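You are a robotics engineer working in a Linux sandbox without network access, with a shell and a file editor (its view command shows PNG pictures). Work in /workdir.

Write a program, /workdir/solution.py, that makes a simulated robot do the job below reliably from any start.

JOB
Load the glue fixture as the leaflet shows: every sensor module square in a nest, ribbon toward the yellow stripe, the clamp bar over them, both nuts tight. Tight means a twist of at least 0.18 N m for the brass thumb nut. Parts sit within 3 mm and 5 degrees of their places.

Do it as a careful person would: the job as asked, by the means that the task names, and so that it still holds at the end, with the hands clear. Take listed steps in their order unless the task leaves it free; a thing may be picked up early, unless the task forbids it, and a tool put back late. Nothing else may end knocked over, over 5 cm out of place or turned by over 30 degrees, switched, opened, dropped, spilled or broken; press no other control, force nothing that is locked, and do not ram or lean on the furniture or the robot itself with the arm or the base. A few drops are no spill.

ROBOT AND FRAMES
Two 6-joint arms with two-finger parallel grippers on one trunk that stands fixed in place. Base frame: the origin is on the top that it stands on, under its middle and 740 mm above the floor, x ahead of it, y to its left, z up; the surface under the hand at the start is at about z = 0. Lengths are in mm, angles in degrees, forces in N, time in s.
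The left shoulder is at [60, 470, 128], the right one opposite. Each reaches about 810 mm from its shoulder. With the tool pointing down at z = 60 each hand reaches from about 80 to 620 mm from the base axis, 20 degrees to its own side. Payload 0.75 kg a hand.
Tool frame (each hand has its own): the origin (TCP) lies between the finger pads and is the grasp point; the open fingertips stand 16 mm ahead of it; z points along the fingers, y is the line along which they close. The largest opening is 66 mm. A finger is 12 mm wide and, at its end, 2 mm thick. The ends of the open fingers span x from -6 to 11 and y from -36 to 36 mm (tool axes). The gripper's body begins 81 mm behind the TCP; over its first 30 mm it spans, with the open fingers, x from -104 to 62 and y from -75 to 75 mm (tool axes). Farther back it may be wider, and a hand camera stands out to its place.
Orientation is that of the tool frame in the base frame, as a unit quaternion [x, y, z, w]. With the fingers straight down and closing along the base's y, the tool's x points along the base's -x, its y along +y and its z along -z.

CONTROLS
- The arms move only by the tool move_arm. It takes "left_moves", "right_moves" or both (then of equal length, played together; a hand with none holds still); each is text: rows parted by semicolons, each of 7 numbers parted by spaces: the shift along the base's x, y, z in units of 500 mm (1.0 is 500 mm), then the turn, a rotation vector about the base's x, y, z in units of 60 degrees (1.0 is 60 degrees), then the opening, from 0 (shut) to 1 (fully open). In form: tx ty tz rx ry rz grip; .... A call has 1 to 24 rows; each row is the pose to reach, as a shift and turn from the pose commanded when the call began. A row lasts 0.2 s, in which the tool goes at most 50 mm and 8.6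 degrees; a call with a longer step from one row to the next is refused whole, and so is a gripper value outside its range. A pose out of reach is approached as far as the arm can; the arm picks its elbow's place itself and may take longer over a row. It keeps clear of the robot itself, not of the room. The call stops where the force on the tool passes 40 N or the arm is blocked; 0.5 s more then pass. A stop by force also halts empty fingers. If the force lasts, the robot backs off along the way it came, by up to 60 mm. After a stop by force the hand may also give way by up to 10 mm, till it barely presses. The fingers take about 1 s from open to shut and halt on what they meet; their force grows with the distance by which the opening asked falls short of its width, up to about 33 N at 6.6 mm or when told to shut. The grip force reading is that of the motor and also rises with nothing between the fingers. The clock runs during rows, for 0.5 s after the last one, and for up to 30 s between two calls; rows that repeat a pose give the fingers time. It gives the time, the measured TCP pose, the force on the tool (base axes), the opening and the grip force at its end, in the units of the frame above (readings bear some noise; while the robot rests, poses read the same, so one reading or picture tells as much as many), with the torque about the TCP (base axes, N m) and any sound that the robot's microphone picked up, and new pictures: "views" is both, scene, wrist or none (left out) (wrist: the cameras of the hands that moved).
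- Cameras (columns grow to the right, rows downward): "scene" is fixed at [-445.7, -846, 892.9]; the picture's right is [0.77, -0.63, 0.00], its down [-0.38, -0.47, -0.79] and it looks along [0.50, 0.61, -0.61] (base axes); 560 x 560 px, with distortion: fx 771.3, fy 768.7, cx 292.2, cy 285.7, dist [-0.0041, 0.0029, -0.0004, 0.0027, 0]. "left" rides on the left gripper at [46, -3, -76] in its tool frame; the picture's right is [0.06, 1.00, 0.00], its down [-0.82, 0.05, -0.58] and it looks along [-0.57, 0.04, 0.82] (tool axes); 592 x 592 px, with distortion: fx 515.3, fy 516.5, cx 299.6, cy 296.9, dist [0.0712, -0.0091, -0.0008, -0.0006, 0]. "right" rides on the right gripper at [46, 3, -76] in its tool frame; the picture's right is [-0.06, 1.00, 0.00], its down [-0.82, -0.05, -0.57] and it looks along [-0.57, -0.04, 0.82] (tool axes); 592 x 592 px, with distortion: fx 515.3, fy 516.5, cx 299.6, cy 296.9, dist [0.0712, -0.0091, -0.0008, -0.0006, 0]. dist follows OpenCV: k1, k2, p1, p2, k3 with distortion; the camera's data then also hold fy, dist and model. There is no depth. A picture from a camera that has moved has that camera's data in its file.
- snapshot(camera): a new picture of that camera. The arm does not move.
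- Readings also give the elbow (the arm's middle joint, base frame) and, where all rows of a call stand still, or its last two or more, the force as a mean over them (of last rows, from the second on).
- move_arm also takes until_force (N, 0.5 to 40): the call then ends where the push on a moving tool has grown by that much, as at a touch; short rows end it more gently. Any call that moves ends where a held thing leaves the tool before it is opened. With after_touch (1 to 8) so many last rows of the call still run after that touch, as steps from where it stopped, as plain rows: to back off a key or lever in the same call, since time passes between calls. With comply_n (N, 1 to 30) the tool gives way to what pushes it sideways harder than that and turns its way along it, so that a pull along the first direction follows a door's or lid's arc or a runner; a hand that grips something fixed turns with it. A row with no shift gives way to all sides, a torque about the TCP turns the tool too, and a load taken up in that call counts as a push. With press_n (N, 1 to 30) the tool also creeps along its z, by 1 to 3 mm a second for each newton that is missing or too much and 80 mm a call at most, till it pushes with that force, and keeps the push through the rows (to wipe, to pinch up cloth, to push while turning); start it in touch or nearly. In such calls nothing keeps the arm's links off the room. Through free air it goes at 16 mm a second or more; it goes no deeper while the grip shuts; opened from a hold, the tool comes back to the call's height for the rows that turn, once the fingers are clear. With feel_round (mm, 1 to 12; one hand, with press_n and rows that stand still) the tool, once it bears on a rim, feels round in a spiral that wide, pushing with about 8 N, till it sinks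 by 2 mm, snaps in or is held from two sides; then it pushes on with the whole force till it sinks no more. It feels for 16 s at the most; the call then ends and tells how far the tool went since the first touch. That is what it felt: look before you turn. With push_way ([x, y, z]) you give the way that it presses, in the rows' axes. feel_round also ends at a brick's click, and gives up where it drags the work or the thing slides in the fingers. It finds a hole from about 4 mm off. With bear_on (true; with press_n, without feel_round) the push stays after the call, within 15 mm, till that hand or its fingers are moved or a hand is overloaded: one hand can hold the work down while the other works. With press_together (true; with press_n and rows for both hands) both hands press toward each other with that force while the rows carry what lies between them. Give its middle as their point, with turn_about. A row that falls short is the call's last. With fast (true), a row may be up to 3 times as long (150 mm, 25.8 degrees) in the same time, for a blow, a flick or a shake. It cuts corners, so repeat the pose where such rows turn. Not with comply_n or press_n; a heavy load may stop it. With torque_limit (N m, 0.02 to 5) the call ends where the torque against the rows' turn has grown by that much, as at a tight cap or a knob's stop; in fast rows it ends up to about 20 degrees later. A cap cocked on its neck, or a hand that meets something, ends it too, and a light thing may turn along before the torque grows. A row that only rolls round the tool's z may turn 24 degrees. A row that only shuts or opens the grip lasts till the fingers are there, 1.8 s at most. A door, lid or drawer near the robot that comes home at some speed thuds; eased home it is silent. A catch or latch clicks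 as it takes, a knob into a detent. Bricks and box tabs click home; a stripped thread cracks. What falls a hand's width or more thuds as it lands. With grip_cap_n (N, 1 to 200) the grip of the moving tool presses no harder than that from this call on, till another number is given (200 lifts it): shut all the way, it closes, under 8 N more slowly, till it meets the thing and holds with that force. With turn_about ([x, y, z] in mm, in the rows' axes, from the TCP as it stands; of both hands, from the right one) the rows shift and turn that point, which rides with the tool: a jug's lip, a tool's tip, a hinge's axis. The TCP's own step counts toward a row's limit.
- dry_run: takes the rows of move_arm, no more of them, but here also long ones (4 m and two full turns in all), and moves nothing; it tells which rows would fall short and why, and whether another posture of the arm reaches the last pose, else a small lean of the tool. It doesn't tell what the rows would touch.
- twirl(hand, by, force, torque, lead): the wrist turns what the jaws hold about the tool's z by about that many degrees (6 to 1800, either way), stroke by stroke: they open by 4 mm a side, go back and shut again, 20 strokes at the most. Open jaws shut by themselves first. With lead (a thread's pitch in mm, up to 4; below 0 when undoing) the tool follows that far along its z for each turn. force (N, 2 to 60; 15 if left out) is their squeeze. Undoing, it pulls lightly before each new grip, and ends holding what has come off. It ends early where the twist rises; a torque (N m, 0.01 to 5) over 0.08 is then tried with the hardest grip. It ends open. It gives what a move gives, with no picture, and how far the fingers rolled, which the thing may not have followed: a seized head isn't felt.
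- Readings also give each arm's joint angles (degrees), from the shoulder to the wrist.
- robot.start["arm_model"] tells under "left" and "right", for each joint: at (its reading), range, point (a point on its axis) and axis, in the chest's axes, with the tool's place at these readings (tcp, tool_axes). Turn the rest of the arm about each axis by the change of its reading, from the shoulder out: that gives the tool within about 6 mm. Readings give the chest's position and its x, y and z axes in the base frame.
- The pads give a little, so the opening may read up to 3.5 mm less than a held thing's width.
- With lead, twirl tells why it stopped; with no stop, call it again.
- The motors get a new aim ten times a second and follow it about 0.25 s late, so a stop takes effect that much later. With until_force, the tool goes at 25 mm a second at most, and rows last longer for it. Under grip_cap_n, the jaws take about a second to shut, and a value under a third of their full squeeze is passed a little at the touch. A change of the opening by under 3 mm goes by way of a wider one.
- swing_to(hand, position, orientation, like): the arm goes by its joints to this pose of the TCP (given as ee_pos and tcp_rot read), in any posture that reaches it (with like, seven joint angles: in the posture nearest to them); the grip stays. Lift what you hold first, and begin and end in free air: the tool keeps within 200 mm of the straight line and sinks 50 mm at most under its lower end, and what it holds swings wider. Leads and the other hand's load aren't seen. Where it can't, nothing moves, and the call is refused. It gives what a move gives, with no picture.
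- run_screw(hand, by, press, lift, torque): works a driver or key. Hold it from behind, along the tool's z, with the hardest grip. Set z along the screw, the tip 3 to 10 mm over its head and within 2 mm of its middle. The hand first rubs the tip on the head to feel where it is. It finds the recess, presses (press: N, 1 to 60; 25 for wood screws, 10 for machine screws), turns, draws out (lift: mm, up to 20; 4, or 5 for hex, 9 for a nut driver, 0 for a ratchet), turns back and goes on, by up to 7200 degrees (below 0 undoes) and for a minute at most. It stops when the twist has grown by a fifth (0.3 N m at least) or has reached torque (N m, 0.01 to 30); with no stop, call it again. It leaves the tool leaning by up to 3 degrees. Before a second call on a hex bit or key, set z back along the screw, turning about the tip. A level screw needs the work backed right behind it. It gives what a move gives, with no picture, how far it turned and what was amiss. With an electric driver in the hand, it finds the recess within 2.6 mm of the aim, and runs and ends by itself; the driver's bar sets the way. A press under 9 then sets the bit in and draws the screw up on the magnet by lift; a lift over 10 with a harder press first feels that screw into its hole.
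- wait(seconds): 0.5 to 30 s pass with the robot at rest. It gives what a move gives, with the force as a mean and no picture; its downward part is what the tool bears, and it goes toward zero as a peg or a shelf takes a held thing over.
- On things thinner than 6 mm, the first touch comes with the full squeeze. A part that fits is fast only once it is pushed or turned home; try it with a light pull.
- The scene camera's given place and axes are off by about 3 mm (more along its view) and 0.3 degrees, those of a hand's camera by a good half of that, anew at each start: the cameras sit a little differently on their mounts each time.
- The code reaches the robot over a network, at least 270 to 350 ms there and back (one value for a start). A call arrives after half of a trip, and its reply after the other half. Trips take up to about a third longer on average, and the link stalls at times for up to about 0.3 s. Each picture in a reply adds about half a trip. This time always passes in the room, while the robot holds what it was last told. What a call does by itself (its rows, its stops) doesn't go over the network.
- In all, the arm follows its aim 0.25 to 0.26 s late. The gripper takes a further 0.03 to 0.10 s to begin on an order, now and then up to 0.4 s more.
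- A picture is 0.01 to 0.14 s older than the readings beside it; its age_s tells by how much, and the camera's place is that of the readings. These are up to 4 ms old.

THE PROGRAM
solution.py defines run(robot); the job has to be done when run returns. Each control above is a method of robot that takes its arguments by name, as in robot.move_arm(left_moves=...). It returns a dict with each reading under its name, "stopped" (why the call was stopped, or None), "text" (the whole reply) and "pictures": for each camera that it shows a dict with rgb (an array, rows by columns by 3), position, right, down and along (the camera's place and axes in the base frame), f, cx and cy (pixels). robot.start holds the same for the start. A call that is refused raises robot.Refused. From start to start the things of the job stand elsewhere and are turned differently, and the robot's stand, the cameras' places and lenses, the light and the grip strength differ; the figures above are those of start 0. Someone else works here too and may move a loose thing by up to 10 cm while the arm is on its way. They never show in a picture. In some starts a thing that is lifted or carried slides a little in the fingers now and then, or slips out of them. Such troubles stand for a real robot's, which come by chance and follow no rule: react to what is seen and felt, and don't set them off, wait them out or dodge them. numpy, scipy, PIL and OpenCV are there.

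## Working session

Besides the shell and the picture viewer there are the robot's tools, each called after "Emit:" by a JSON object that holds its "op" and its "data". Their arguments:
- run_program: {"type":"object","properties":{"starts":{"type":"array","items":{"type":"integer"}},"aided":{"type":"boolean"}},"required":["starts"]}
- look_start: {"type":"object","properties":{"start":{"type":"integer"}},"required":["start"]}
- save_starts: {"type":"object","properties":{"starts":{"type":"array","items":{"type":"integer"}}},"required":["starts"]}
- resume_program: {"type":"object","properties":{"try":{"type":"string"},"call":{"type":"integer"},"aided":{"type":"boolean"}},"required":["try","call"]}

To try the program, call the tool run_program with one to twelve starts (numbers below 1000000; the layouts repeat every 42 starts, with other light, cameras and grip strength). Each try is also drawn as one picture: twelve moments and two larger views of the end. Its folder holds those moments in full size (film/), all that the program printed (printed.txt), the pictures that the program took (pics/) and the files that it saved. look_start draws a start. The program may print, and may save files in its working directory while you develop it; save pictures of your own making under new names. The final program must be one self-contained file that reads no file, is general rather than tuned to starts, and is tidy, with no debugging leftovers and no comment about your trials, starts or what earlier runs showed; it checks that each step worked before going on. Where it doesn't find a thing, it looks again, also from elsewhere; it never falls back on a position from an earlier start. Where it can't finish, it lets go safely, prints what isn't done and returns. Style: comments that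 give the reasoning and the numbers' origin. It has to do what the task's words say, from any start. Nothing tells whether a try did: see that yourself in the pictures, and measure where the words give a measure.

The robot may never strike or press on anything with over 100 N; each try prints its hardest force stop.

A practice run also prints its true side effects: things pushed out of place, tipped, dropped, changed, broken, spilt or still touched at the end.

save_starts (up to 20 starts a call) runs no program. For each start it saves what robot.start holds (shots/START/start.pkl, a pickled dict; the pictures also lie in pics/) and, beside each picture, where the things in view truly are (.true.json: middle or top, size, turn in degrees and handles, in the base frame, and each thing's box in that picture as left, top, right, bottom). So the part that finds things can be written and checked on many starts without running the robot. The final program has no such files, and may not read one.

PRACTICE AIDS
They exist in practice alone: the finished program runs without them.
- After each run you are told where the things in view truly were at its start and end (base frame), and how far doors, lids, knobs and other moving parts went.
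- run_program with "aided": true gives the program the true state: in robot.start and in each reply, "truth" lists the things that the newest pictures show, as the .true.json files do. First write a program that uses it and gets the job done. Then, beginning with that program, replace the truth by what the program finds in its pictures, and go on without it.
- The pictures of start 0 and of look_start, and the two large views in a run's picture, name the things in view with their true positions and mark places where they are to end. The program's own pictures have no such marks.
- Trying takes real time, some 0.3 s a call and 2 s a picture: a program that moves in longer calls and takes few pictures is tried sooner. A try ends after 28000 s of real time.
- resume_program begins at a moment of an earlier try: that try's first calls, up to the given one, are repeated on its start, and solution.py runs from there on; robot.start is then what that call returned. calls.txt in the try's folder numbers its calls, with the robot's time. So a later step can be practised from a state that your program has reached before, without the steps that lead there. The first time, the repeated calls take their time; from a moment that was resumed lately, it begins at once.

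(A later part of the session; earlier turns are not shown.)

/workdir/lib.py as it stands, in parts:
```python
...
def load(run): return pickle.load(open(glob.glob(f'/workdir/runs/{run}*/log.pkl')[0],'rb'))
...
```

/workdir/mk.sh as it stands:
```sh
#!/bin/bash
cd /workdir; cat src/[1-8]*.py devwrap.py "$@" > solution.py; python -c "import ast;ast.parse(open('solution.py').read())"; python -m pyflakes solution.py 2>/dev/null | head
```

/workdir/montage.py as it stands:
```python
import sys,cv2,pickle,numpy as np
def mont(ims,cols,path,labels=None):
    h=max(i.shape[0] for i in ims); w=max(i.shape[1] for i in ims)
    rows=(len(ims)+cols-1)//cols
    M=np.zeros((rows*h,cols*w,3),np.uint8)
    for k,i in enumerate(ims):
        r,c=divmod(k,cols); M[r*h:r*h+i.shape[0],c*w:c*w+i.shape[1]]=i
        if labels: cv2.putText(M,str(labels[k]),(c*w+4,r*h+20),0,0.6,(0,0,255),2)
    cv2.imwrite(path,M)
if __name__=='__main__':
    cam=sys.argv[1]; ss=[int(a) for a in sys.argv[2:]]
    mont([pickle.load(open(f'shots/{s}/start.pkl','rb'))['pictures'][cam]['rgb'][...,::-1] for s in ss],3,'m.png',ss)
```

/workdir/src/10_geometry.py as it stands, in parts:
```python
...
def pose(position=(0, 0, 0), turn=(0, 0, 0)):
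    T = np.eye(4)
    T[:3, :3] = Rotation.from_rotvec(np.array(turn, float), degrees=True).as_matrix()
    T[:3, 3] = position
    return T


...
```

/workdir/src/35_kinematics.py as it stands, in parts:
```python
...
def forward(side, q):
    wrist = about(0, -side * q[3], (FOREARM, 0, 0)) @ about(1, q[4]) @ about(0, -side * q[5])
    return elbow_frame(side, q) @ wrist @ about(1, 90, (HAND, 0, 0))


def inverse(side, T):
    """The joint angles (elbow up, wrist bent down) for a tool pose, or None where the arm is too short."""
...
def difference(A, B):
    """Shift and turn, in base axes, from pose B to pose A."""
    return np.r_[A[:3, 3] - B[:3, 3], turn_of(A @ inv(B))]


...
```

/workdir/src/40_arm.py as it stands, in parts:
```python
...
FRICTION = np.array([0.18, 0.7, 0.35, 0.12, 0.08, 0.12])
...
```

```bash
cd /workdir; head -75 runs/010_start0/dev.txt | cut -c1-190; echo ...; grep -n "PICK right clamp" runs/010_start0/dev.txt
```

```text
[35 101s]    fixture [256.8  49.4   0.    0.    0.   -0.1] 0
[35 101s]    leaflet [482.  58.   0.   0.   0.   2.] 0
[35 101s]    tray [258. 336.   0.   0.   0.   0.] 0
[35 101s]    sensor module [385.4 273.5  -2.7   0.3   1.7 153.4] 67
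[35 101s]    sensor module [408.6 351.   -0.9   0.3   0.8 153.8] 79
[35 101s]    sensor module [260.2  23.2  18.6   1.7  -0.  -81.2] 117
[35 101s]    sensor module [370.4 140.1  -1.7   0.7   1.2 146.9] 109
[35 101s]    clamp bar [ 136.8 -273.4    2.6   -0.3   -1.4   38.1] 404
[35 101s]    thumb nut [363.5 -98.8   3.1  -0.8  -0.5  -0. ] 30
[35 101s]    thumb nut [ 393.4 -196.7    2.5   -0.9   -0.5   -0. ] 32
[35 101s]    thumb nut [283.9   6.8  10.    4.3  46.7  -0.4] 22
[35 101s] offsets [-0.3 -0.1  0.4  0.6  0.3 -0.9] [ 0.5 -0.2 -0.  -2.   1.  -0.3]
[35 101s] PICK right sensor module [260.2  23.2  18.6   1.7  -0.  -81.2] lean 0 width 20.3
[38 139s]       fixture 0.91/805 [ 0.6 -0.1 -0.2  0.5 -0.3  0. ]
[38 139s]       sensor module 0.82/212 moved [-0.8  0.4  1.9  0.8 -0.1 -0.2] at [  2.4 -25.8  20.4   0.6  -0.7 -80.9] true [  2.  -26.   19.5] yaw -81 tilt 0
[38 139s]       sensor module 0.81/211 moved [-0.  0.  0. -0. -0.  0.] at [  2.4 -25.8  20.4   0.6  -0.7 -80.9] true [  2.  -26.   19.5] yaw -81 tilt 0
[40 142s]       fixture 0.92/879 [ 0.4 -0.6 -0.1  0.1  0.1 -0.1]
[40 142s]       sensor module 0.90/245 moved [-0.1 -0.3 -0.1  0.6 -0.3 -0.1] at [  2.4 -25.8  20.4   0.3  -0.7 -80.9] true [  2.  -26.   19.5] yaw -81 tilt 0
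[40 142s]       sensor module 0.90/245 moved [ 0.  0.  0.  0. -0.  0.] at [  2.4 -25.8  20.4   0.3  -0.7 -80.9] true [  2.  -26.   19.5] yaw -81 tilt 0
[44 148s]     settled [ 1.  -0.3 -1.1 -0.3 -0.4 -0. ]
[47 152s]     settled [ 0.6 -0.4  0.  -0.1 -0.   0. ]
[48 153s]     opening 0 -> 20.8
[50 155s]       sensor module 0.82/261 moved [ 0.1 -0.3  0.2 -0.1  0.1 -0.2] at [  0.7 -27.6  25.9  -0.4  -1.1 -81.2] true [  0.  -28.   25.5] yaw -81 tilt 1
[50 155s]       fixture 0.90/663 [ 0.   0.   0.3  0.1 -0.1  0. ]
[50 155s] INSERT [  0. -75.  16.   0.   0.   0.] q [ 68.5  39.6  64.8  -0.9  76.4 150.4]
[53 161s]       sensor module 0.81/261 moved [-0.   0.   0.1  0.1 -0.5  0. ] at [  0.1 -75.3  66.8  -0.3   2.   -0.2] true [  0.  -76.   65.5] yaw 0 tilt 2
[53 161s]       fixture 0.90/491 [ 0.4 -0.   0.1 -0.3  0.4 -0. ]
[53 161s]     off_slot [ 0.6 51. ] rel [-0.3 -0.4 50.4 -0.3  2.  -0.3] tips [-0.8 -0.1  5.8]
[58 169s]     settled [-0.1  0.6  0.3  0.2 -0.1  0.1]
[59 169s]       sensor module 0.81/263 moved [ 0.2  0.3  0.   0.2 -0.1  0.2] at [  0.3 -75.3  23.    0.1   0.    0.1] true [  0.  -75.   22.5] yaw 0 tilt 1
[59 169s]       fixture 0.84/409 [ 0.6 -0.2  0.3 -0.1  0.6 -0.1]
[59 169s]     off_slot [0.7 6.6] rel [-0.5 -0.4  6.6  0.  -0.1  0.1] tips [-0.9 -0.2  6. ]
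[60 172s]     pushed [-0.6  0.  -2.4 -0.4  0.3 -0.2]
[61 172s]       sensor module 0.79/252 moved [-0.   0.  -0.1  0.3 -0.3  0. ] at [  0.7 -74.8  16.3   0.6  -0.6   0.2] true [  0.  -75.   16.5] yaw 0 tilt 0
[61 172s]       fixture 0.81/410 [ 0.1 -0.3 -0.1 -0.1  0.3 -0. ]
[61 172s]     off_slot [0.8 0.7] rel [ 0.6  0.5  0.4  0.6 -0.6  0.3] tips [-0.9 -0.2  6. ]
[63 175s]     opening 33 -> 32.8
[65 177s]       fixture 0.93/667 [-0.2  0.  -0.3 -0.2  0.1  0. ]
[65 177s]       sensor module 0.76/225 moved [ 0.5  0.8  0.5  1.2 -0.3  0.2] at [  0.5 -74.2  16.5   1.2  -0.3   0.2] true [  1.  -75.   16.5] yaw 0 tilt 0
[65 177s] PICK left sensor module [370.4 140.1  -1.7   0.7   1.2 146.9] lean 0 width 20.3
[69 189s]       sensor module 0.95/240 moved [ 0.3  0.4  1.1  0.7 -0.3 -0.7] at [113.   91.7  -0.6   0.7   0.8 146.6] true [112.   91.    0.5] yaw 147 tilt 0
[69 189s]       sensor module 0.96/243 moved [ 0.   0.   0.   0.1 -0.   0. ] at [113.   91.6  -0.6   0.8   1.  146.6] true [112.   91.    0.5] yaw 147 tilt 0
[71 192s]       sensor module 0.82/283 moved [ 0.2  0.2 -0.3  0.9 -0.2  0. ] at [112.8  91.6  -0.9   0.6   1.1 146.6] true [112.   91.    0.5] yaw 147 tilt 0
[71 192s]       sensor module 0.82/283 moved [0.  0.  0.  0.1 0.  0. ] at [112.8  91.6  -0.8   0.6   1.2 146.6] true [112.   91.    0.5] yaw 147 tilt 0
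[73 195s]     settled [ 0.1  0.   2.  -0.2  0.2 -0.1]
[78 202s]     settled [ 0.2  0.3 -0.  -0.2 -0.2  0. ]
[79 203s]     opening 0 -> 20.7
[81 205s]       sensor module 0.78/289 moved [ 0.4  0.4  0.2  0.6  0.1 -0.2] at [112.3  90.    9.4   0.3   0.8 146.5] true [112.   89.   10.5] yaw 147 tilt 0
[81 205s] INSERT [  0. -25.  16.   0.   0.   0.] q [47.2 27.5 89.2  0.1 63.5 13.5]
[85 214s]       sensor module 0.60/218 moved [-0.   0.7 -0.9 -0.2  0.3 -0.2] at [ -0.5 -26.4  61.2   1.8   3.   -0.3] true [ -1.  -28.   61.5] yaw 0 tilt 3
[85 214s]       fixture 0.82/525 [ 0.6  0.2 -1.3 -0.3 -0.5  0.1]
[85 214s]     off_slot [ 2.7 48.4] rel [-0.8 -2.5 47.   2.   3.4 -0.1] tips [ 0.1 -0.1  6.5]
[90 221s]     settled [ 0.2 -1.5  1.5 -0.3 -0.2  0.1]
[91 221s]       sensor module 0.62/212 moved [-0.3  0.   0.   0.4  0.2 -0.1] at [ -0.6 -23.4  21.8   0.7   0.4  -0.2] true [ -1.  -24.   21.5] yaw 0 tilt 1
[91 221s]       fixture 0.67/366 [ 0.3  0.3 -0.1  1.3  0.4 -0.1]
[91 221s]     off_slot [1.8 7. ] rel [-0.6  1.7  6.8  0.4  0.3 -0.1] tips [ 0.  -0.2  6.2]
[95 226s]     settled [ 0.  -0.6 -1.1  0.  -0.3 -0.1]
[96 226s]       sensor module 0.60/203 moved [ 0.2  0.5 -0.6 -0.  -0.1 -0.1] at [ -0.  -23.9  23.8  -0.1   0.2   0.1] true [  0.  -24.   22.5] yaw 0 tilt 1
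[96 226s]       fixture 0.69/385 [ 0.  -0.4  0.5 -0.5 -0.4 -0. ]
[96 226s]     off_slot [0.9 8. ] rel [-0.   0.9  7.9  0.1  0.4  0.2] tips [ 0.  -0.2  6.1]
[97 229s]     pushed [-0.5  0.4 -3.5  0.   0.2 -0.2]
[98 229s]       sensor module 0.70/240 moved [ 0.   0.4 -0.8 -0.1 -0.1 -0. ] at [  0.6 -25.1  16.7  -0.1  -0.3   0.1] true [  0.  -25.   16.5] yaw 0 tilt 1
[98 229s]       fixture 0.69/374 [-0.1  0.3  0.3  1.4  0.9  0.1]
[98 229s]     off_slot [0.7 1.7] rel [ 0.3 -0.7  1.5 -0.3 -0.5 -0. ] tips [ 0.2 -0.2  6.5]
[102 235s]     settled [ 0.7 -0.5 -0.4 -0.2  0.   0.2]
[103 235s]       sensor module 0.61/208 moved [ 0.   1.1  0.   0.2  0.3 -0.1] at [ -0.7 -23.3  23.7   0.5   0.3  -0.2] true [ -1.  -24.   22.5] yaw 0 tilt 1
[103 235s]       fixture 0.73/408 [-0.1  0.2  0.2  0.1 -0.2 -0.3]
[103 235s]     off_slot [0.7 8.2] rel [-0.4  0.6  8.   0.3  0.5  0.1] tips [ 0.1 -0.2  6.2]
[104 237s]     pushed [-0.1  1.  -3.7  0.3  0.4  0. ]
[105 237s]       sensor module 0.72/257 moved [ 0.2  0.5 -0.6 -0.2  0.5 -0.1] at [  0.4 -25.7  17.1  -0.5   0.1  -0.1] true [  0.  -26.   16.5] yaw 0 tilt 1
[105 237s]       fixture 0.70/358 [ 0.2 -0.   0.6  1.2  0.5 -0.1]
[105 237s]     off_slot [1.1 1.5] rel [-0.1 -1.   1.3 -0.6  0.1 -0.2] tips [ 0.2 -0.2  6.4]
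[107 241s]     opening 33 -> 32.6
[109 243s]       fixture 0.88/644 [ 0.2 -0.3  0.  -0.5 -0.4 -0. ]
[109 243s]       sensor module 0.88/235 moved [ 0.7 -0.1  0.7  0.4  0.3 -0.2] at [  0.7 -25.1  16.7   0.4   0.3  -0.2] true [  0.  -26.   16.5] yaw 0 tilt 0
...
136:[185 357s] PICK right clamp bar [ 136.8 -273.4    2.6   -0.3   -1.4   38.1] lean -12 width 45.8
```

```bash
cd /workdir && sed -n '/PICK right clamp/,$p' runs/010_start0/dev.txt | grep -v "^ \|Traceback\|^$" | cut -c1-190; for s in 5 13; do echo == $s; sed -n '/PICK right clamp/,$p' runs/010_start$s/dev.txt | grep -v "^ \|Traceback\|^$" | cut -c1-190; done
```

```text
[185 357s] PICK right clamp bar [ 136.8 -273.4    2.6   -0.3   -1.4   38.1] lean -12 width 45.8
[189 368s]       clamp bar 0.78/371 moved [-6.2 -3.4 -4.4  0.4  0.8 -0.9] at [-118.6 -326.8   -1.9   -0.1   -0.5   37.3] true [-121. -327.    0.] yaw 38 tilt 0
[189 368s]       clamp bar 0.78/370 moved [-0.   0.  -0.   0.   0.1  0. ] at [-118.6 -326.8   -1.9   -0.1   -0.4   37.3] true [-121. -327.    0.] yaw 38 tilt 0
[191 371s]       clamp bar 0.88/738 moved [-0.7 -1.3  0.7 -0.3 -0.3 -0.1] at [-118.4 -328.3   -1.3   -0.2   -0.4   37.2] true [-121. -327.    0.] yaw 38 tilt 0
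[191 371s]       clamp bar 0.88/738 moved [ 0. -0.  0. -0. -0. -0.] at [-118.4 -328.3   -1.3   -0.2   -0.4   37.2] true [-121. -327.    0.] yaw 38 tilt 0
[193 374s]     settled [-0.6 -0.1 -1.6 -0.3  0.2 -0. ]
[197 379s]     settled [-0.3 -0.1 -0.1 -0.  -0.1  0. ]
[198 382s]     opening 0 -> 45.1
[200 383s]       clamp bar 0.74/691 moved [ 1.1  0.4  0.3 -0.1 -0.3  0. ] at [-118.8 -327.    10.9    0.2   -0.8   37. ] true [-121. -326.   12.] yaw 37 tilt 0
[200 383s] INSERT [ 0.  0. 28.  0.  0.  0.] q [ 57.8 -17.6 151.3  16.6  42.9 -81. ]
[203 390s]       clamp bar 0.77/702 moved [ 0.7  0.5 -0.2  0.   0.   0.1] at [-0.1  0.8 51.7 -1.3 -0.3  0.5] true [-1.  0. 52.] yaw 1 tilt 1
[203 390s]       fixture 0.91/308 [ 1.   1.  -0.1  0.  -0.6  0. ]
[203 390s]     off_slot [ 2.5 26.8] rel [-1.6 -0.7 23.9 -1.4 -0.1  0.4] tips [-0.   0.3  2.5]
[208 396s]     settled [1.1 0.8 3.1 0.4 0.  0.1]
[209 396s]       clamp bar 0.74/682 moved [ 0.6  0.8  0.1 -0.1  0.1  0.2] at [-0.4 -0.2 43.9 -0.5  0.1  0.1] true [ 0. -1. 44.] yaw 0 tilt 1
[209 396s]       fixture 0.88/284 [-0.1  0.1 -0.1 -0.1 -0.2 -0. ]
[209 396s]     off_slot [ 1.5 17.1] rel [-1.  -1.1 16.  -0.5  0.1 -0.1] tips [-0.   0.3  2.4]
[213 402s]     settled [1.  1.4 1.1 0.3 0.1 0.4]
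[214 402s]       clamp bar 0.74/678 moved [ 0.8  0.3 -0.1 -0.1 -0.   0.1] at [-0.2 -1.2 45.8 -0.3 -0.1 -0.3] true [ 0. -1. 46.] yaw 0 tilt 0
[214 402s]       fixture 0.86/295 [ 0.3 -0.2  0.1 -0.1 -0.2 -0. ]
[214 402s]     off_slot [ 2.5 18.4] rel [-1.3 -1.4 17.9 -0.2 -0.1 -0.4] tips [-0.   0.3  2.4]
[218 408s]     settled [ 0.4 -0.7 -0.8 -0.2 -0.1 -0. ]
[219 408s]       clamp bar 0.76/686 moved [ 0.4  0.6 -0.1  0.1 -0.  -0. ] at [ 0.1  1.4 47.7  0.3  0.1  0. ] true [ 0.  1. 48.] yaw 0 tilt 0
[219 408s]       fixture 0.92/301 [-0.1  0.  -0.  -0.  -0.2  0. ]
[219 408s]     off_slot [ 0.8 20.4] rel [-0.3  0.8 19.9  0.3  0.1  0. ] tips [-0.   0.3  2.4]
[223 413s]     settled [ 1.6 -0.2  1.6  0.2 -0.4  0. ]
[224 413s]       clamp bar 0.76/695 moved [ 0.5  0.8 -0.2  0.1  0.   0. ] at [-1.2  0.8 45.2 -0.2  0.4 -0. ] true [-1.  0. 45.] yaw 0 tilt 0
[224 413s]       fixture 0.87/303 [-0.1  0.2  0.1  0.  -0.1 -0. ]
[224 413s]     off_slot [ 1.7 17.9] rel [-1.6 -0.1 17.3 -0.3  0.4 -0. ] tips [-0.   0.3  2.5]
[228 418s]     settled [ 0.8  1.1  2.   0.   0.2 -0.4]
[229 418s]       clamp bar 0.75/686 moved [ 0.7  0.9  0.6  0.1 -0.1  0. ] at [-0.1 -0.2 45.6  0.1 -0.3  0.4] true [ 0.  0. 45.] yaw 0 tilt 0
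[229 418s]       fixture 0.88/294 [-0.1 -0.2  0.2 -0.  -0.1 -0. ]
[229 418s]     off_slot [ 1.8 16.9] rel [-0.7 -1.  16.9 -0.  -0.2  0.4] tips [-0.   0.3  2.4]
[233 424s]     settled [-0.4 -1.4 -1.9 -0.5  0.1  0.1]
[234 424s]       clamp bar 0.78/710 moved [ 0.9  0.3  0.1  0.1 -0.1  0.1] at [ 1.3  1.8 49.   0.6 -0.2 -0. ] true [ 1.  2. 49.] yaw 0 tilt 1
[234 424s]       fixture 0.90/320 [ 0.1 -0.2 -0.2 -0.  -0.3 -0. ]
[234 424s]     off_slot [ 1.7 22.1] rel [ 0.4  1.6 21.1  0.5 -0.1 -0.1] tips [-0.   0.3  2.4]
[235 427s]     pushed [-1.6 -0.7 -3.9 -0.4  0.4  0. ]
[236 427s]       clamp bar 0.77/709 moved [ 0.7  0.5  0.1 -0.4  0.1  0.1] at [ 2.4  1.3 44.   0.1 -0.2  0.1] true [ 2.  1. 44.] yaw 0 tilt 0
[236 427s]       fixture 0.88/319 [ 0.1  0.1  0.   0.  -0.2 -0. ]
[236 427s]     off_slot [ 1.8 16. ] rel [ 1.7  0.7 15.9 -0.  -0.3  0. ] tips [-0.   0.4  2.4]
[240 432s]     settled [-1.2  1.5  0.6  0.   0.1 -0. ]
[241 432s]       clamp bar 0.77/703 moved [ 0.6  0.  -0.7  0.2  0.   0.1] at [ 1.8 -1.4 45.6  0.2 -0.1  0.1] true [ 2. -2. 46.] yaw 0 tilt 0
[241 432s]       fixture 0.86/319 [ 0.  -0.  -0.   0.  -0.2 -0. ]
[241 432s]     off_slot [ 1.9 18.8] rel [ 1.2 -1.4 18.4  0.2 -0.   0. ] tips [-0.   0.3  2.4]
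[245 438s]     settled [-1.4 -1.1 -2.2 -0.3 -0.1  0.2]
[246 438s]       clamp bar 0.79/718 moved [ 0.7  0.3 -0.1  0.  -0.1 -0. ] at [ 2.1  1.5 49.   0.3 -0.  -0.3] true [ 2.  1. 49.] yaw 0 tilt 0
[246 438s]       fixture 0.93/325 [-0.2 -0.1 -0.1 -0.  -0.2  0. ]
[246 438s]     off_slot [ 2.4 21.9] rel [ 1.6  1.3 21.2  0.3  0.1 -0.2] tips [-0.   0.3  2.4]
[250 444s]     settled [ 0.5 -2.1 -1.6 -0.4  0.1 -0.2]
[251 444s]       clamp bar 0.76/707 moved [ 0.5  0.6 -0.   0.1 -0.  -0. ] at [-0.   2.9 48.6  0.5 -0.1  0.2] true [ 0.  2. 49.] yaw 0 tilt 1
[251 444s]       fixture 0.85/298 [-0.1  0.2 -0.   0.   0.1  0. ]
[251 444s]     off_slot [ 2.3 21.4] rel [-0.4  2.1 20.6  0.4 -0.1  0.2] tips [-0.   0.3  2.4]
[255 449s]     settled [ 1.1 -0.5  0.7 -0.2  0.1  0.1]
[256 449s]       clamp bar 0.75/681 moved [ 0.3  0.6 -0.1  0.1  0.1  0.1] at [-0.8  1.2 46.3  0.3  0.1  0. ] true [-1.  1. 46.] yaw 0 tilt 0
[256 449s]       fixture 0.93/305 [ 0.1  0.  -0.1 -0.   0.1 -0. ]
[256 449s]     off_slot [ 1.5 18.9] rel [-1.2  0.6 18.4  0.2 -0.  -0.1] tips [-0.   0.3  2.4]
[260 455s]     settled [-0.8 -1.2 -1.5  0.   0.1  0.2]
[261 455s]       clamp bar 0.78/707 moved [ 0.2  1.2  0.   0.3 -0.1  0.1] at [ 1.1  2.4 48.5  0.3 -0.1 -0.1] true [ 1.  2. 48.] yaw 0 tilt 0
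[261 455s]       fixture 0.93/330 [-0.1  0.   0.1  0.  -0.1  0. ]
[261 455s]     off_slot [ 1.8 20.4] rel [ 0.9  1.2 20.3 -0.  -0.1 -0.2] tips [-0.   0.3  2.4]
[265 461s]     settled [ 1.1  0.4 -0.8  0.2 -0.2 -0.2]
[266 461s]       clamp bar 0.75/684 moved [0.7 0.5 0.2 0.  0.1 0.1] at [-0.5  0.1 48.  -0.1  0.2  0.2] true [-1.  0. 48.] yaw 0 tilt 0
[266 461s]       fixture 0.92/300 [ 0.2 -0.1  0.1 -0.   0.1 -0. ]
[266 461s]     off_slot [ 1.7 20.2] rel [-1.4 -0.4 19.8 -0.2  0.2  0.2] tips [-0.   0.3  2.4]
[267 464s]     pushed [-0.6  0.  -3.7 -0.5  0.2 -0.1]
[268 464s]       clamp bar 0.76/692 moved [ 0.5  0.4 -0.3 -0.8  0.1  0.1] at [ 1.2  0.6 43.4 -0.2 -0.1  0.2] true [ 1.  1. 43.] yaw 0 tilt 0
[268 464s]       fixture 0.87/310 [-0.1 -0.1  0.   0.   0.1 -0. ]
[268 464s]     off_slot [ 1.  16.1] rel [ 0.7  0.2 15.7 -0.2 -0.2  0.1] tips [-0.   0.4  2.4]
[272 469s]     settled [-0.1  0.5 -1.3 -0.1 -0.2 -0.1]
[273 469s]       clamp bar 0.76/690 moved [0.9 0.5 0.1 0.  0.  0. ] at [ 0.9 -0.  48.4  0.1  0.2  0.2] true [ 1.  0. 48.] yaw 0 tilt 0
[273 469s]       fixture 0.93/323 [-0.  -0.  -0.1 -0.  -0.2 -0. ]
[273 469s]     off_slot [ 0.6 20.4] rel [ 0.  -0.5 20.4 -0.   0.3  0.1] tips [-0.   0.4  2.4]
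[274 472s]     pushed [ 0.6 -1.  -4.8 -0.4  0.1  0.3]
[275 472s]       clamp bar 0.76/693 moved [ 0.5  0.7 -0.2  0.  -0.1  0.1] at [-0.1  1.9 44.7  0.5 -0.2 -0.2] true [ 0.  2. 45.] yaw 0 tilt 1
[275 472s]       fixture 0.92/291 [ 0.  -0.1 -0.1 -0.   0.1 -0. ]
[275 472s]     off_slot [ 1.7 17.7] rel [-0.6  1.3 17.   0.4 -0.1 -0.3] tips [-0.   0.4  2.4]
[279 478s]     settled [ 1.6  0.2  0.9  0.1 -0.2 -0. ]
[280 478s]       clamp bar 0.77/699 moved [ 0.8  0.6  0.5 -0.   0.   0.1] at [-0.8  0.3 46.5 -0.2  0.2  0.1] true [-1.  0. 46.] yaw 0 tilt 0
[280 478s]       fixture 0.93/302 [0.1 0.1 0.2 0.  0.1 0. ]
[280 478s]     off_slot [ 1.8 18.6] rel [-1.8 -0.3 17.9 -0.3  0.1 -0. ] tips [-0.   0.4  2.4]
[284 484s]     settled [1.2 1.2 0.5 0.  0.  0. ]
[285 484s]       clamp bar 0.76/690 moved [-0.5  0.3  0.   0.1  0.3  0.4] at [-1.7 -0.9 46.6  0.   0.3  0.3] true [-2. -1. 47.] yaw 0 tilt 0
[285 484s]       fixture 0.92/297 [-0.  -0.2 -0.1 -0.1  0.1  0. ]
[285 484s]     off_slot [ 1.6 18.7] rel [-1.2 -1.1 18.6  0.  -0.  -0. ] tips [-0.   0.4  2.4]
[289 489s]     settled [-0.3 -0.3  1.7 -0.   0.2  0. ]
[290 489s]       clamp bar 0.77/704 moved [ 0.4  0.6  0.1  0.1 -0.2  0.1] at [ 0.8  0.9 45.4  0.1 -0.3  0. ] true [ 1.  0. 45.] yaw 0 tilt 1
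[290 489s]       fixture 0.91/319 [-0.3  0.3  0.1  0.  -0.2 -0. ]
[290 489s]     off_slot [ 0.8 17.2] rel [ 0.7  0.  17.2 -0.  -0.2 -0.1] tips [-0.   0.4  2.4]
[294 494s]     settled [-0.2  0.1 -0.2 -0.1 -0.  -0.1]
[295 494s]       clamp bar 0.76/688 moved [ 0.7  0.7  0.1  0.1 -0.   0.1] at [ 0.9  0.7 47.2  0.2  0.   0.1] true [ 1.  0. 47.] yaw 0 tilt 0
[295 494s]       fixture 0.88/303 [ 0.3 -0.  -0.   0.  -0.1 -0. ]
[295 494s]     off_slot [ 0.2 19.3] rel [-0.1 -0.  19.2  0.1  0.1  0.1] tips [-0.   0.4  2.4]
[296 497s]     pushed [ 0.2 -0.4 -1.2 -0.  -0.  -0.1]
[297 497s]       clamp bar 0.76/695 moved [0.7 0.6 0.  0.  0.  0. ] at [ 0.5  1.  41.2  0.1  0.1  0.1] true [ 0.  1. 41.] yaw 0 tilt 0
[297 497s]       fixture 0.87/271 [ 0.   0.  -0.   0.   0.1 -0. ]
[297 497s]     off_slot [ 0.5 13.2] rel [-0.2  0.3 13.2 -0.   0.   0.1] tips [-0.   0.4  2.4]
[298 500s]     pushed [ 0.1 -0.2 -2.   0.  -0.1  0. ]
[299 500s]       clamp bar 0.74/659 moved [ 0.7  0.6 -0.   0.1 -0.   0.1] at [ 0.6  0.7 35.   0.   0.   0. ] true [ 0.  1. 35.] yaw 0 tilt 0
[299 500s]       fixture 0.93/265 [ 0.1 -0.2  0.2  0.   0.1 -0. ]
[299 500s]     off_slot [0.4 6.9] rel [-0.2  0.3  6.9 -0.   0.  -0. ] tips [-0.   0.4  2.4]
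[300 502s]     pushed [ 0.6 -0.3 -2.6 -0.1  0.  -0. ]
[301 502s]       clamp bar 0.72/614 moved [ 0.6  0.2 -0.2  0.  -0.1  0. ] at [ 0.   0.5 28.3  0.1 -0.1  0. ] true [ 0.  1. 29.] yaw 0 tilt 0
[301 502s]       fixture 0.93/235 [ 0.1 -0.3 -0.2 -0.   0.2 -0. ]
[301 502s]     off_slot [0.9 1. ] rel [-0.7  0.5  0.8  0.1 -0.2  0. ] tips [-0.   0.4  2.4]
[303 506s]     opening 57 -> 57.5
[305 507s]       fixture 0.95/281 [-0.2  0.3  0.1  0.   0.2  0.1]
[305 507s]       clamp bar 0.80/575 moved [-0.4  1.1 -0.   0.   0.1  0.1] at [-0.4  1.1 28.   0.   0.1  0.1] true [ 0.  1. 28.] yaw 0 tilt 0
[305 507s] PICK right thumb nut [363.5 -98.8   3.1  -0.8  -0.5  -0. ] lean 0 width 25.5
[308 523s]       thumb nut 0.99/75 moved [-3.7 -3.4 -2.8 -0.3 -0.6 -0. ] at [ 108.4 -148.7    0.4   -1.    -1.     0.3] true [ 109.  -151.     0.5] yaw 11 tilt 0
[308 523s]       thumb nut 0.99/75 moved [ 0.1 -0.   0.  -0.2 -0.5 -0. ] at [ 108.4 -148.7    0.4   -1.2   -1.6    0.3] true [ 109.  -151.     0.5] yaw 11 tilt 0
[310 526s]       thumb nut 0.98/102 moved [ 0.1 -0.6  1.1 -0.5 -0.2 -0. ] at [ 108.6 -149.3    1.5   -0.5   -0.2    0.4] true [ 109.  -151.     0.5] yaw 11 tilt 0
[310 526s]       thumb nut 0.98/102 moved [ 0.  -0.  -0.  -0.2 -0.2 -0. ] at [ 108.6 -149.4    1.5   -0.8   -0.4    0.4] true [ 109.  -151.     0.5] yaw 11 tilt 0
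[310 526s]     settled [-0.1 -0.4 -0.6 -0.1  0.4  0.2]
[315 532s]     settled [ 0.6 -0.5  1.2 -0.1 -0.2  0.2]
[316 534s]     opening 0 -> 24.0
[318 536s]       thumb nut 0.63/82 moved [ 0.8  0.2 -0.5 -0.3 -4.4  0. ] at [ 108.8 -149.7   10.3   -0.4   -4.3    0.5] true [ 108.  -151.     9.5] yaw 11 tilt 0
[318 536s]       thumb nut 0.65/84 moved [ 0.8  0.2 -0.5 -0.3 -4.3  0. ] at [ 108.8 -149.7   10.2   -0.4   -4.2    0.5] true [ 108.  -151.     9.5] yaw 11 tilt 0
[318 536s] RECOVER <run_path>.Trouble: the thumb nut does not sit in the fingers as it should
<run_path>.Trouble: the thumb nut does not sit in the fingers as it should
During handling of the above exception, another exception occurred:
RuntimeError: still holding
== 5
[212 383s] PICK right clamp bar [ 381.6 -313.9   -0.     0.2    0.3  179.7] lean 0 width 45.8
[217 398s]       clamp bar 0.58/340 moved [-0.9 -3.5  3.4 -2.   0.5  0. ] at [ 124.5 -161.9    3.4   -0.6   -2.8  179.3] true [ 125. -163.    0.] yaw -180 tilt 0
[217 398s]       clamp bar 0.61/359 moved [-0.  -0.2  0.3 -0.  -0.   0. ] at [ 124.6 -161.7    3.7   -0.5   -2.9  179.3] true [ 125. -163.    0.] yaw -180 tilt 0
[217 398s]       clamp bar 0.58/341 moved [-1.8 -2.6  3.4 -1.8  0.4 -0.2] at [ 124.5 -161.9    3.4   -0.6   -2.8  179.3] true [ 125. -163.    0.] yaw -180 tilt 0
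[217 398s]       clamp bar 0.61/360 moved [-0.  -0.2  0.3 -0.  -0.1  0. ] at [ 124.6 -161.7    3.7   -0.5   -2.9  179.3] true [ 125. -163.    0.] yaw -180 tilt 0
[217 398s]       clamp bar 0.28/198 moved [-1.5  1.2  0.6 -2.9  0.5 -0.3] at [ 123.7 -231.7    0.6   -0.8   -4.5  179.2] true [ 125. -163.    0.] yaw -180 tilt 0
[217 398s]       clamp bar 0.26/184 moved [-0.   0.  -0.  -0.   0.2  0. ] at [ 123.7 -231.7    0.5   -1.1   -4.5  179.2] true [ 125. -163.    0.] yaw -180 tilt 0
[217 398s] RECOVER <run_path>.Trouble: the clamp bar is not where it was
ValueError: max() iterable argument is empty
== 13
[167 328s] PICK right clamp bar [ 334.6 -216.3    6.8   -0.3   -0.2   15.3] lean -12 width 45.8
[171 339s]       fixture 0.73/315 [ 4.4  2.7  3.   0.7 -0.  -0.4]
[171 339s]       clamp bar 0.38/210 moved [-5.5 14.6 -8.   0.2  0.3 -0.2] at [ 125.2 -300.9   -1.2   -0.1    0.1   16.1] true [ 131. -321.    0.] yaw 16 tilt 0
[171 339s]       clamp bar 0.38/210 moved [-0.   0.  -0.   0.   0.1  0. ] at [ 125.2 -300.9   -1.3   -0.1    0.2   16.1] true [ 131. -321.    0.] yaw 16 tilt 0
[171 339s]       clamp bar 0.74/356 moved [-0.1 -2.4 -1.2 -0.   0.4  0.1] at [ 130.6 -319.6   -1.2   -0.1    0.4   16.1] true [ 131. -321.    0.] yaw 16 tilt 0
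[171 339s]       clamp bar 0.74/356 moved [-0.  0. -0.  0.  0.  0.] at [ 130.6 -319.6   -1.2   -0.1    0.4   16.1] true [ 131. -321.    0.] yaw 16 tilt 0
[171 339s]       clamp bar 0.41/96 moved [10.1 -4.8  4.6 -0.9 -8.  -3.5] at [ 13.6 -14.   22.6  -0.6  -8.1   0.5] true [ 131. -321.    0.] yaw 16 tilt 0
[171 339s]       clamp bar 0.40/88 moved [ 2.5 -3.3  1.3  0.  -2.1 -0. ] at [ 15.9 -17.3  24.3  -0.6 -10.2   0.5] true [ 131. -321.    0.] yaw 16 tilt 0
[171 339s] RECOVER <run_path>.Trouble: the clamp bar is not where it was
[171 339s] PICK right clamp bar [ 330.5 -222.4   -1.2   -0.1    0.4   15.1] lean -12 width 45.8
[173 346s]       fixture 0.77/293 [-0.6  0.5 -0.8 -0.1  0.3  0.1]
[173 346s]       clamp bar 0.77/431 moved [ 0.6 -0.4  0.5 -0.  -0.1 -0. ] at [ 130.6 -319.9   -0.7   -0.1    0.3   16. ] true [ 131. -321.    0.] yaw 16 tilt 0
[173 346s]       clamp bar 0.77/430 moved [ 0. -0.  0.  0. -0. -0.] at [ 130.6 -319.9   -0.7   -0.1    0.3   16. ] true [ 131. -321.    0.] yaw 16 tilt 0
[175 349s]       fixture 0.97/75 [ 1.6  1.6  1.9  1.   0.1 -0.9]
[175 349s]       clamp bar 0.79/676 moved [ 0.2  0.2 -0.   0.1  0.3  0. ] at [ 130.8 -319.7   -0.8    0.     0.3   16. ] true [ 131. -321.    0.] yaw 16 tilt 0
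[175 349s]       clamp bar 0.79/676 moved [-0. -0.  0. -0.  0.  0.] at [ 130.8 -319.7   -0.8    0.     0.4   16. ] true [ 131. -321.    0.] yaw 16 tilt 0
[178 353s]     settled [ 0.1 -0.4 -0.3 -0.1 -0.1 -0.1]
[183 359s]     settled [-1.   0.8 -0.7 -0.2  0.1  0.3]
[184 361s]     opening 0 -> 45.8
[186 363s]       clamp bar 0.68/590 moved [0.2 0.4 0.2 0.2 0.3 0.2] at [ 131.4 -319.7   10.3   -0.     0.2   16.3] true [ 131. -321.   11.] yaw 16 tilt 0
[186 363s]       clamp bar 0.68/590 moved [0.2 0.4 0.2 0.2 0.3 0.2] at [ 131.4 -319.7   10.3   -0.     0.2   16.3] true [ 131. -321.   11.] yaw 16 tilt 0
[186 363s] RECOVER <run_path>.Trouble: the clamp bar does not sit in the fingers as it should
<run_path>.Trouble: the clamp bar does not sit in the fingers as it should
During handling of the above exception, another exception occurred:
RuntimeError: still holding
```

```bash
cd /workdir && sed -n 200,206p runs/010_start0/calls.txt && cat > exp_dyn.py <<'E'

def run(robot):
    r = robot.wait(seconds=1.0)
    def rd(r):
        T = np.eye(4); T[:3, :3] = Rotation.from_quat(r['right_tcp_rot']).as_matrix(); T[:3, 3] = r['right_ee_pos']; return inverse(-1, T)
    print(r['right_tcp_rot'], r['right_ee_pos'], r.get('right_joint angles'), rd(r).round(3).tolist())
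    cmd = rd(r); L = []
    def go(new, n=1, hold=0):
        nonlocal cmd
        o = forward(-1, cmd)
        rows = [np.r_[difference(forward(-1, cmd + (new - cmd) * min(1, (k + 1) / n)), o) / np.repeat((500, 60), 3), 0] for k in range(n + hold)]
        r = robot.move_arm(right_moves=';'.join(' '.join('%.6f' % v for v in row) for row in rows)); cmd = new
        L.append((r['time_s'], cmd.copy(), rd(r), 'move', r['right_joint angles']))
    def wait(s):
        r = robot.wait(seconds=s); L.append((r['time_s'], cmd.copy(), rd(r), 'wait', r['right_joint angles']))
    up = inverse(-1, pose((0, 0, 25)) @ forward(-1, cmd)); go(up, 4); wait(.5); wait(.5); wait(2)
    F = FRICTION
    for sgn in (1, -1, 1, -1):
        for k in range(7):
            go(cmd + sgn * F * 0.5)
            if k in (3, 6): wait(.5)
    for sgn in (1, -1, 1, -1):
        go(cmd + sgn * F * 2.6, 1); wait(.5); wait(.5); wait(2)
    for sgn in (1, -1, 1, -1):
        go(cmd + sgn * F * 2.6, 5); wait(.5); wait(.5)
    pickle.dump(L, open('log.pkl', 'wb'))
E
./mk.sh exp_dyn.py
```

```text
200 383.6 s snapshot
201 386.1 s move_arm
202 389.7 s move_arm
203 390.0 s snapshot
204 392.1 s move_arm
205 393.1 s move_arm
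206 394.2 s move_arm
```

Emit:
{"op": "resume_program", "data": {"try": "010_start0", "call": 203}}

```text
start 0: the program ran to its end; ended at 477 s after 69 calls; force stops 0; side effects: gf bar is still touched; picture: runs/011_start0/film.png
truly, at the start (base frame, mm): sensor module middle [411.0, 350.0, 14.0], turned 154.0 degrees; sensor module middle [387.0, 274.0, 14.0], turned 154.0 degrees; sensor module middle [372.0, 141.0, 14.0], turned 147.0 degrees; sensor module middle [262.0, 24.0, 33.0], turned -81.0 degrees; clamp bar middle [139.0, -277.0, 4.0], turned -52.0 degrees; brass thumb nut middle [399.0, -199.0, 8.0], turned -47.0 degrees; brass thumb nut middle [369.0, -101.0, 8.0], turned 11.0 degrees; blue carrier tray middle [260.0, 335.0, 4.0], turned -90.0 degrees; leaflet middle [580.0, 61.0, 133.0], turned -88.0 degrees
truly, at the end (base frame, mm): sensor module middle [260.0, 126.0, 30.0], turned 0.0 degrees; sensor module middle [260.0, 75.0, 30.0], turned 0.0 degrees; sensor module middle [261.0, 24.0, 30.0], turned 0.0 degrees; sensor module middle [260.0, -25.0, 30.0], turned 0.0 degrees; clamp bar middle [259.0, 49.0, 67.0], turned -90.0 degrees; brass thumb nut middle [399.0, -199.0, 8.0], turned -47.0 degrees; blue carrier tray middle [260.0, 335.0, 4.0], turned -90.0 degrees; leaflet middle [580.0, 61.0, 133.0], turned -88.0 degrees
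[-0.695, 0.711, 0.088, 0.067] [257.9, 52.1, 69.9] [67.0, 36.8, 0.0, 66.2, 6.9, 66.1, -24.0] [66.98, 36.843, 66.134, 6.918, 66.148, -23.914]
```

```bash
cd /workdir && python - <<'E'
from lib import *
L=pickle.load(open('runs/011_start0/log.pkl','rb')); c0,r0=L[3][1],L[3][2]
np.set_printoptions(precision=2,suppress=True,linewidth=200,formatter={'float':'{:5.2f}'.format})
for t,c,r,k,j in L: print('%.1f %s'%(t,k[0]),c-c0,r-r0,np.delete(j,2)-np.delete(L[3][4],2))
E
```

```text
386.1 m [ 0.00  0.00  0.00  0.00  0.00  0.00] [-0.04  0.11 -0.02  0.10  0.13 -0.06] [ 0.00  0.00  0.20  0.00 -0.10 -0.10]
387.5 w [ 0.00  0.00  0.00  0.00  0.00  0.00] [ 0.02  0.06 -0.02 -0.07  0.10  0.04] [ 0.00  0.00  0.10  0.00  0.00 -0.10]
388.9 w [ 0.00  0.00  0.00  0.00  0.00  0.00] [ 0.01 -0.05  0.16  0.00 -0.11 -0.00] [ 0.00  0.00  0.10  0.00  0.00 -0.10]
391.7 w [ 0.00  0.00  0.00  0.00  0.00  0.00] [ 0.00  0.00  0.00  0.00  0.00  0.00] [ 0.00  0.00  0.00  0.00  0.00  0.00]
392.7 m [ 0.09  0.35  0.17  0.06  0.04  0.06] [-0.01  0.07 -0.15 -0.00  0.16  0.49] [ 0.00  0.00  0.00  0.00  0.00  0.40]
393.9 m [ 0.18  0.70  0.35  0.12  0.08  0.12] [ 0.01  0.02  0.16  0.08  0.02  0.14] [ 0.00  0.00  0.20  0.10  0.00  0.00]
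395.0 m [ 0.27  1.05  0.52  0.18  0.12  0.18] [ 0.04  0.11  0.53  0.15  0.03  0.13] [ 0.00  0.20  0.40  0.20  0.10  0.00]
396.0 m [ 0.36  1.40  0.70  0.24  0.16  0.24] [ 0.22  0.52  0.52  0.12  0.22  0.39] [ 0.20  0.50  0.50  0.10  0.20  0.30]
397.3 w [ 0.36  1.40  0.70  0.24  0.16  0.24] [ 0.22  0.52  0.61  0.12  0.14  0.37] [ 0.20  0.60  0.60  0.10  0.10  0.30]
398.4 m [ 0.45  1.75  0.87  0.30  0.20  0.30] [ 0.21  0.88  0.57  0.35  0.36  0.30] [ 0.20  0.90  0.60  0.30  0.20  0.30]
399.5 m [ 0.54  2.10  1.05  0.36  0.24  0.36] [ 0.48  1.22  0.64  0.11  0.36  0.69] [ 0.50  1.20  0.70  0.10  0.30  0.60]
400.5 m [ 0.63  2.45  1.22  0.42  0.28  0.42] [ 0.49  1.50  0.90  0.38  0.45  0.77] [ 0.50  1.50  0.90  0.40  0.40  0.60]
401.8 w [ 0.63  2.45  1.22  0.42  0.28  0.42] [ 0.49  1.51  0.92  0.38  0.42  0.76] [ 0.50  1.50  0.90  0.40  0.40  0.60]
402.9 m [ 0.54  2.10  1.05  0.36  0.24  0.36] [ 0.46  1.58  0.81  0.47  0.68  0.73] [ 0.50  1.60  0.90  0.40  0.50  0.60]
404.0 m [ 0.45  1.75  0.87  0.30  0.20  0.30] [ 0.48  1.52  0.92  0.39  0.41  0.75] [ 0.50  1.60  0.90  0.40  0.40  0.60]
405.1 m [ 0.36  1.40  0.70  0.24  0.16  0.24] [ 0.44  1.58  0.81  0.28  0.51  0.75] [ 0.50  1.60  0.90  0.20  0.40  0.60]
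406.1 m [ 0.27  1.05  0.52  0.18  0.12  0.18] [ 0.29  1.56  0.31  0.25  0.32  0.46] [ 0.30  1.50  0.40  0.20  0.30  0.40]
407.4 w [ 0.27  1.05  0.52  0.18  0.12  0.18] [ 0.27  1.59  0.22  0.25  0.39  0.45] [ 0.30  1.50  0.40  0.20  0.20  0.40]
408.4 m [ 0.18  0.70  0.35  0.12  0.08  0.12] [ 0.31  1.42  0.49 -0.18  0.20  0.59] [ 0.30  1.50  0.40 -0.10  0.30  0.40]
409.5 m [ 0.09  0.35  0.17  0.06  0.04  0.06] [ 0.18  1.47  0.19 -0.17  0.47  0.48] [ 0.10  1.50  0.20 -0.10  0.50  0.30]
410.5 m [ 0.00  0.00  0.00  0.00  0.00  0.00] [ 0.10  1.35 -0.10 -0.03  0.59  0.39] [ 0.10  1.40 -0.10 -0.10  0.60  0.30]
411.9 w [ 0.00  0.00  0.00  0.00  0.00  0.00] [ 0.11  1.27 -0.17 -0.08  0.62  0.43] [ 0.10  1.30 -0.10 -0.10  0.60  0.30]
412.9 m [ 0.09  0.35  0.17  0.06  0.04  0.06] [ 0.14  1.26 -0.24 -0.15  0.24  0.45] [ 0.10  1.30 -0.20 -0.10  0.20  0.30]
414.0 m [ 0.18  0.70  0.35  0.12  0.08  0.12] [ 0.12  1.20  0.15  0.13 -0.08  0.41] [ 0.10  1.20  0.10  0.10 -0.10  0.20]
415.2 m [ 0.27  1.05  0.52  0.18  0.12  0.18] [ 0.09  1.23  0.07  0.04  0.39  0.35] [ 0.10  1.20  0.10  0.00  0.30  0.30]
416.2 m [ 0.36  1.40  0.70  0.24  0.16  0.24] [ 0.16  1.17  0.22  0.08  0.40  0.41] [ 0.10  1.20  0.10  0.00  0.40  0.30]
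417.5 w [ 0.36  1.40  0.70  0.24  0.16  0.24] [ 0.17  1.14  0.28  0.08  0.36  0.41] [ 0.10  1.20  0.20  0.00  0.50  0.30]
418.8 m [ 0.45  1.75  0.87  0.30  0.20  0.30] [ 0.23  1.19  0.78  0.11  0.17  0.43] [ 0.20  1.20  0.70  0.10  0.20  0.30]
419.8 m [ 0.54  2.10  1.05  0.36  0.24  0.36] [ 0.25  1.39  0.73  0.17  0.49  0.44] [ 0.20  1.40  0.80  0.20  0.40  0.30]
420.8 m [ 0.63  2.45  1.22  0.42  0.28  0.42] [ 0.36  1.46  0.92  0.37  0.39  0.48] [ 0.40  1.50  0.90  0.30  0.40  0.40]
422.1 w [ 0.63  2.45  1.22  0.42  0.28  0.42] [ 0.42  1.46  1.01  0.24  0.34  0.64] [ 0.40  1.50  0.90  0.30  0.40  0.40]
423.3 m [ 0.54  2.10  1.05  0.36  0.24  0.36] [ 0.41  1.51  1.03  0.30  0.37  0.53] [ 0.40  1.60  0.90  0.30  0.50  0.50]
424.4 m [ 0.45  1.75  0.87  0.30  0.20  0.30] [ 0.40  1.51  1.03  0.33  0.12  0.50] [ 0.40  1.60  1.00  0.30  0.20  0.50]
425.4 m [ 0.36  1.40  0.70  0.24  0.16  0.24] [ 0.41  1.52  0.66  0.20  0.53  0.51] [ 0.40  1.50  0.70  0.20  0.50  0.50]
426.6 m [ 0.27  1.05  0.52  0.18  0.12  0.18] [ 0.26  1.53  0.48  0.05  0.64  0.50] [ 0.20  1.50  0.50  0.10  0.60  0.30]
427.9 w [ 0.27  1.05  0.52  0.18  0.12  0.18] [ 0.16  1.55  0.33  0.18  0.74  0.37] [ 0.10  1.50  0.50  0.20  0.60  0.20]
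428.9 m [ 0.18  0.70  0.35  0.12  0.08  0.12] [ 0.15  1.43  0.50  0.13  0.23  0.18] [ 0.10  1.50  0.40  0.20  0.30  0.10]
429.9 m [ 0.09  0.35  0.17  0.06  0.04  0.06] [ 0.02  1.44  0.34  0.14  0.39  0.06] [ 0.00  1.50  0.40  0.10  0.30  0.00]
431.0 m [ 0.00  0.00  0.00  0.00  0.00  0.00] [ 0.01  0.95  0.28  0.03  0.10  0.35] [ 0.00  1.00  0.20  0.00  0.20  0.30]
432.3 w [ 0.00  0.00  0.00  0.00  0.00  0.00] [ 0.02  0.94 -0.22 -0.03  0.49  0.42] [ 0.00  1.00 -0.20  0.00  0.50  0.30]
433.3 m [ 0.47  1.82  0.91  0.31  0.21  0.31] [ 0.16  0.91  0.70  0.28  0.36  0.34] [ 0.20  1.00  0.60  0.20  0.40  0.40]
434.7 w [ 0.47  1.82  0.91  0.31  0.21  0.31] [ 0.20  0.87  0.94  0.22  0.30  0.39] [ 0.20  1.00  0.80  0.20  0.40  0.40]
436.1 w [ 0.47  1.82  0.91  0.31  0.21  0.31] [ 0.20  0.93  0.90  0.26  0.38  0.38] [ 0.20  1.00  0.80  0.20  0.40  0.40]
438.9 w [ 0.47  1.82  0.91  0.31  0.21  0.31] [ 0.20  0.98  0.92  0.31  0.42  0.36] [ 0.20  1.00  0.90  0.20  0.40  0.40]
440.0 m [ 0.00  0.00  0.00  0.00  0.00  0.00] [-0.03  0.95  0.52  0.20  0.55  0.19] [-0.10  1.00  0.50  0.20  0.50  0.20]
441.4 w [ 0.00  0.00  0.00  0.00  0.00  0.00] [-0.04  0.85  0.34  0.17  0.47  0.28] [-0.10  0.90  0.20  0.20  0.50  0.10]
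442.7 w [ 0.00  0.00  0.00  0.00  0.00  0.00] [-0.03  0.84  0.22  0.12  0.48  0.31] [-0.10  0.90  0.20  0.20  0.50  0.10]
445.5 w [ 0.00  0.00  0.00  0.00  0.00  0.00] [-0.03  0.81 -0.00  0.06  0.63  0.36] [-0.10  0.80  0.10  0.20  0.50  0.10]
446.6 m [ 0.47  1.82  0.91  0.31  0.21  0.31] [ 0.27  0.71  0.87  0.10  0.29  0.74] [ 0.20  0.80  0.80  0.10  0.30  0.60]
447.9 w [ 0.47  1.82  0.91  0.31  0.21  0.31] [ 0.32  0.76  0.88  0.14  0.33  0.70] [ 0.30  0.80  0.80  0.10  0.40  0.60]
449.2 w [ 0.47  1.82  0.91  0.31  0.21  0.31] [ 0.31  0.76  0.96  0.14  0.25  0.68] [ 0.30  0.80  0.80  0.10  0.40  0.60]
452.1 w [ 0.47  1.82  0.91  0.31  0.21  0.31] [ 0.32  0.76  1.12  0.19  0.21  0.66] [ 0.30  0.90  0.90  0.10  0.30  0.60]
453.1 m [ 0.00  0.00  0.00  0.00  0.00  0.00] [-0.08  0.85  0.51  0.17  0.30  0.30] [-0.10  0.90  0.50  0.10  0.20  0.20]
454.5 w [ 0.00  0.00  0.00  0.00  0.00  0.00] [-0.10  0.76  0.50  0.08  0.18  0.31] [-0.10  0.80  0.40  0.10  0.20  0.20]
455.8 w [ 0.00  0.00  0.00  0.00  0.00  0.00] [-0.09  0.85  0.20  0.07  0.40  0.35] [-0.10  0.80  0.40  0.10  0.20  0.20]
458.6 w [ 0.00  0.00  0.00  0.00  0.00  0.00] [-0.08  0.68  0.26  0.09  0.24  0.42] [-0.10  0.70  0.30  0.10  0.20  0.20]
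460.4 m [ 0.47  1.82  0.91  0.31  0.21  0.31] [ 0.28  0.93  0.70  0.10  0.22  0.74] [ 0.20  1.00  0.50  0.20  0.40  0.60]
461.9 w [ 0.47  1.82  0.91  0.31  0.21  0.31] [ 0.26  1.08  0.51  0.19  0.49  0.72] [ 0.20  1.10  0.50  0.20  0.40  0.60]
463.2 w [ 0.47  1.82  0.91  0.31  0.21  0.31] [ 0.27  1.10  0.51  0.19  0.47  0.73] [ 0.20  1.10  0.60  0.20  0.40  0.60]
465.1 m [ 0.00  0.00  0.00  0.00  0.00  0.00] [ 0.06  0.98  0.18  0.13  0.12  0.37] [ 0.10  1.00  0.20  0.00  0.10  0.30]
466.5 w [ 0.00  0.00  0.00  0.00  0.00  0.00] [ 0.06  0.78  0.38  0.05 -0.09  0.38] [ 0.10  0.90  0.20  0.00  0.00  0.30]
467.8 w [ 0.00  0.00  0.00  0.00  0.00  0.00] [ 0.06  0.78  0.29  0.04  0.00  0.40] [ 0.10  0.80  0.20  0.00  0.00  0.30]
469.7 m [ 0.47  1.82  0.91  0.31  0.21  0.31] [ 0.14  1.04  0.27  0.38  0.60  0.49] [ 0.10  1.10  0.20  0.30  0.60  0.40]
471.1 w [ 0.47  1.82  0.91  0.31  0.21  0.31] [ 0.18  1.05  0.35  0.26  0.55  0.55] [ 0.20  1.10  0.30  0.30  0.60  0.40]
472.4 w [ 0.47  1.82  0.91  0.31  0.21  0.31] [ 0.20  1.06  0.38  0.26  0.50  0.57] [ 0.20  1.10  0.30  0.30  0.60  0.40]
474.3 m [ 0.00  0.00  0.00  0.00  0.00  0.00] [ 0.04  1.07 -0.06 -0.05  0.47  0.34] [ 0.00  1.10 -0.10  0.00  0.50  0.20]
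475.6 w [ 0.00  0.00  0.00  0.00  0.00  0.00] [ 0.03  1.08 -0.17 -0.05  0.57  0.35] [ 0.00  1.10 -0.10  0.00  0.50  0.20]
477.0 w [ 0.00  0.00  0.00  0.00  0.00  0.00] [ 0.02  1.02 -0.18 -0.10  0.53  0.35] [ 0.00  1.00 -0.20  0.00  0.50  0.20]
```

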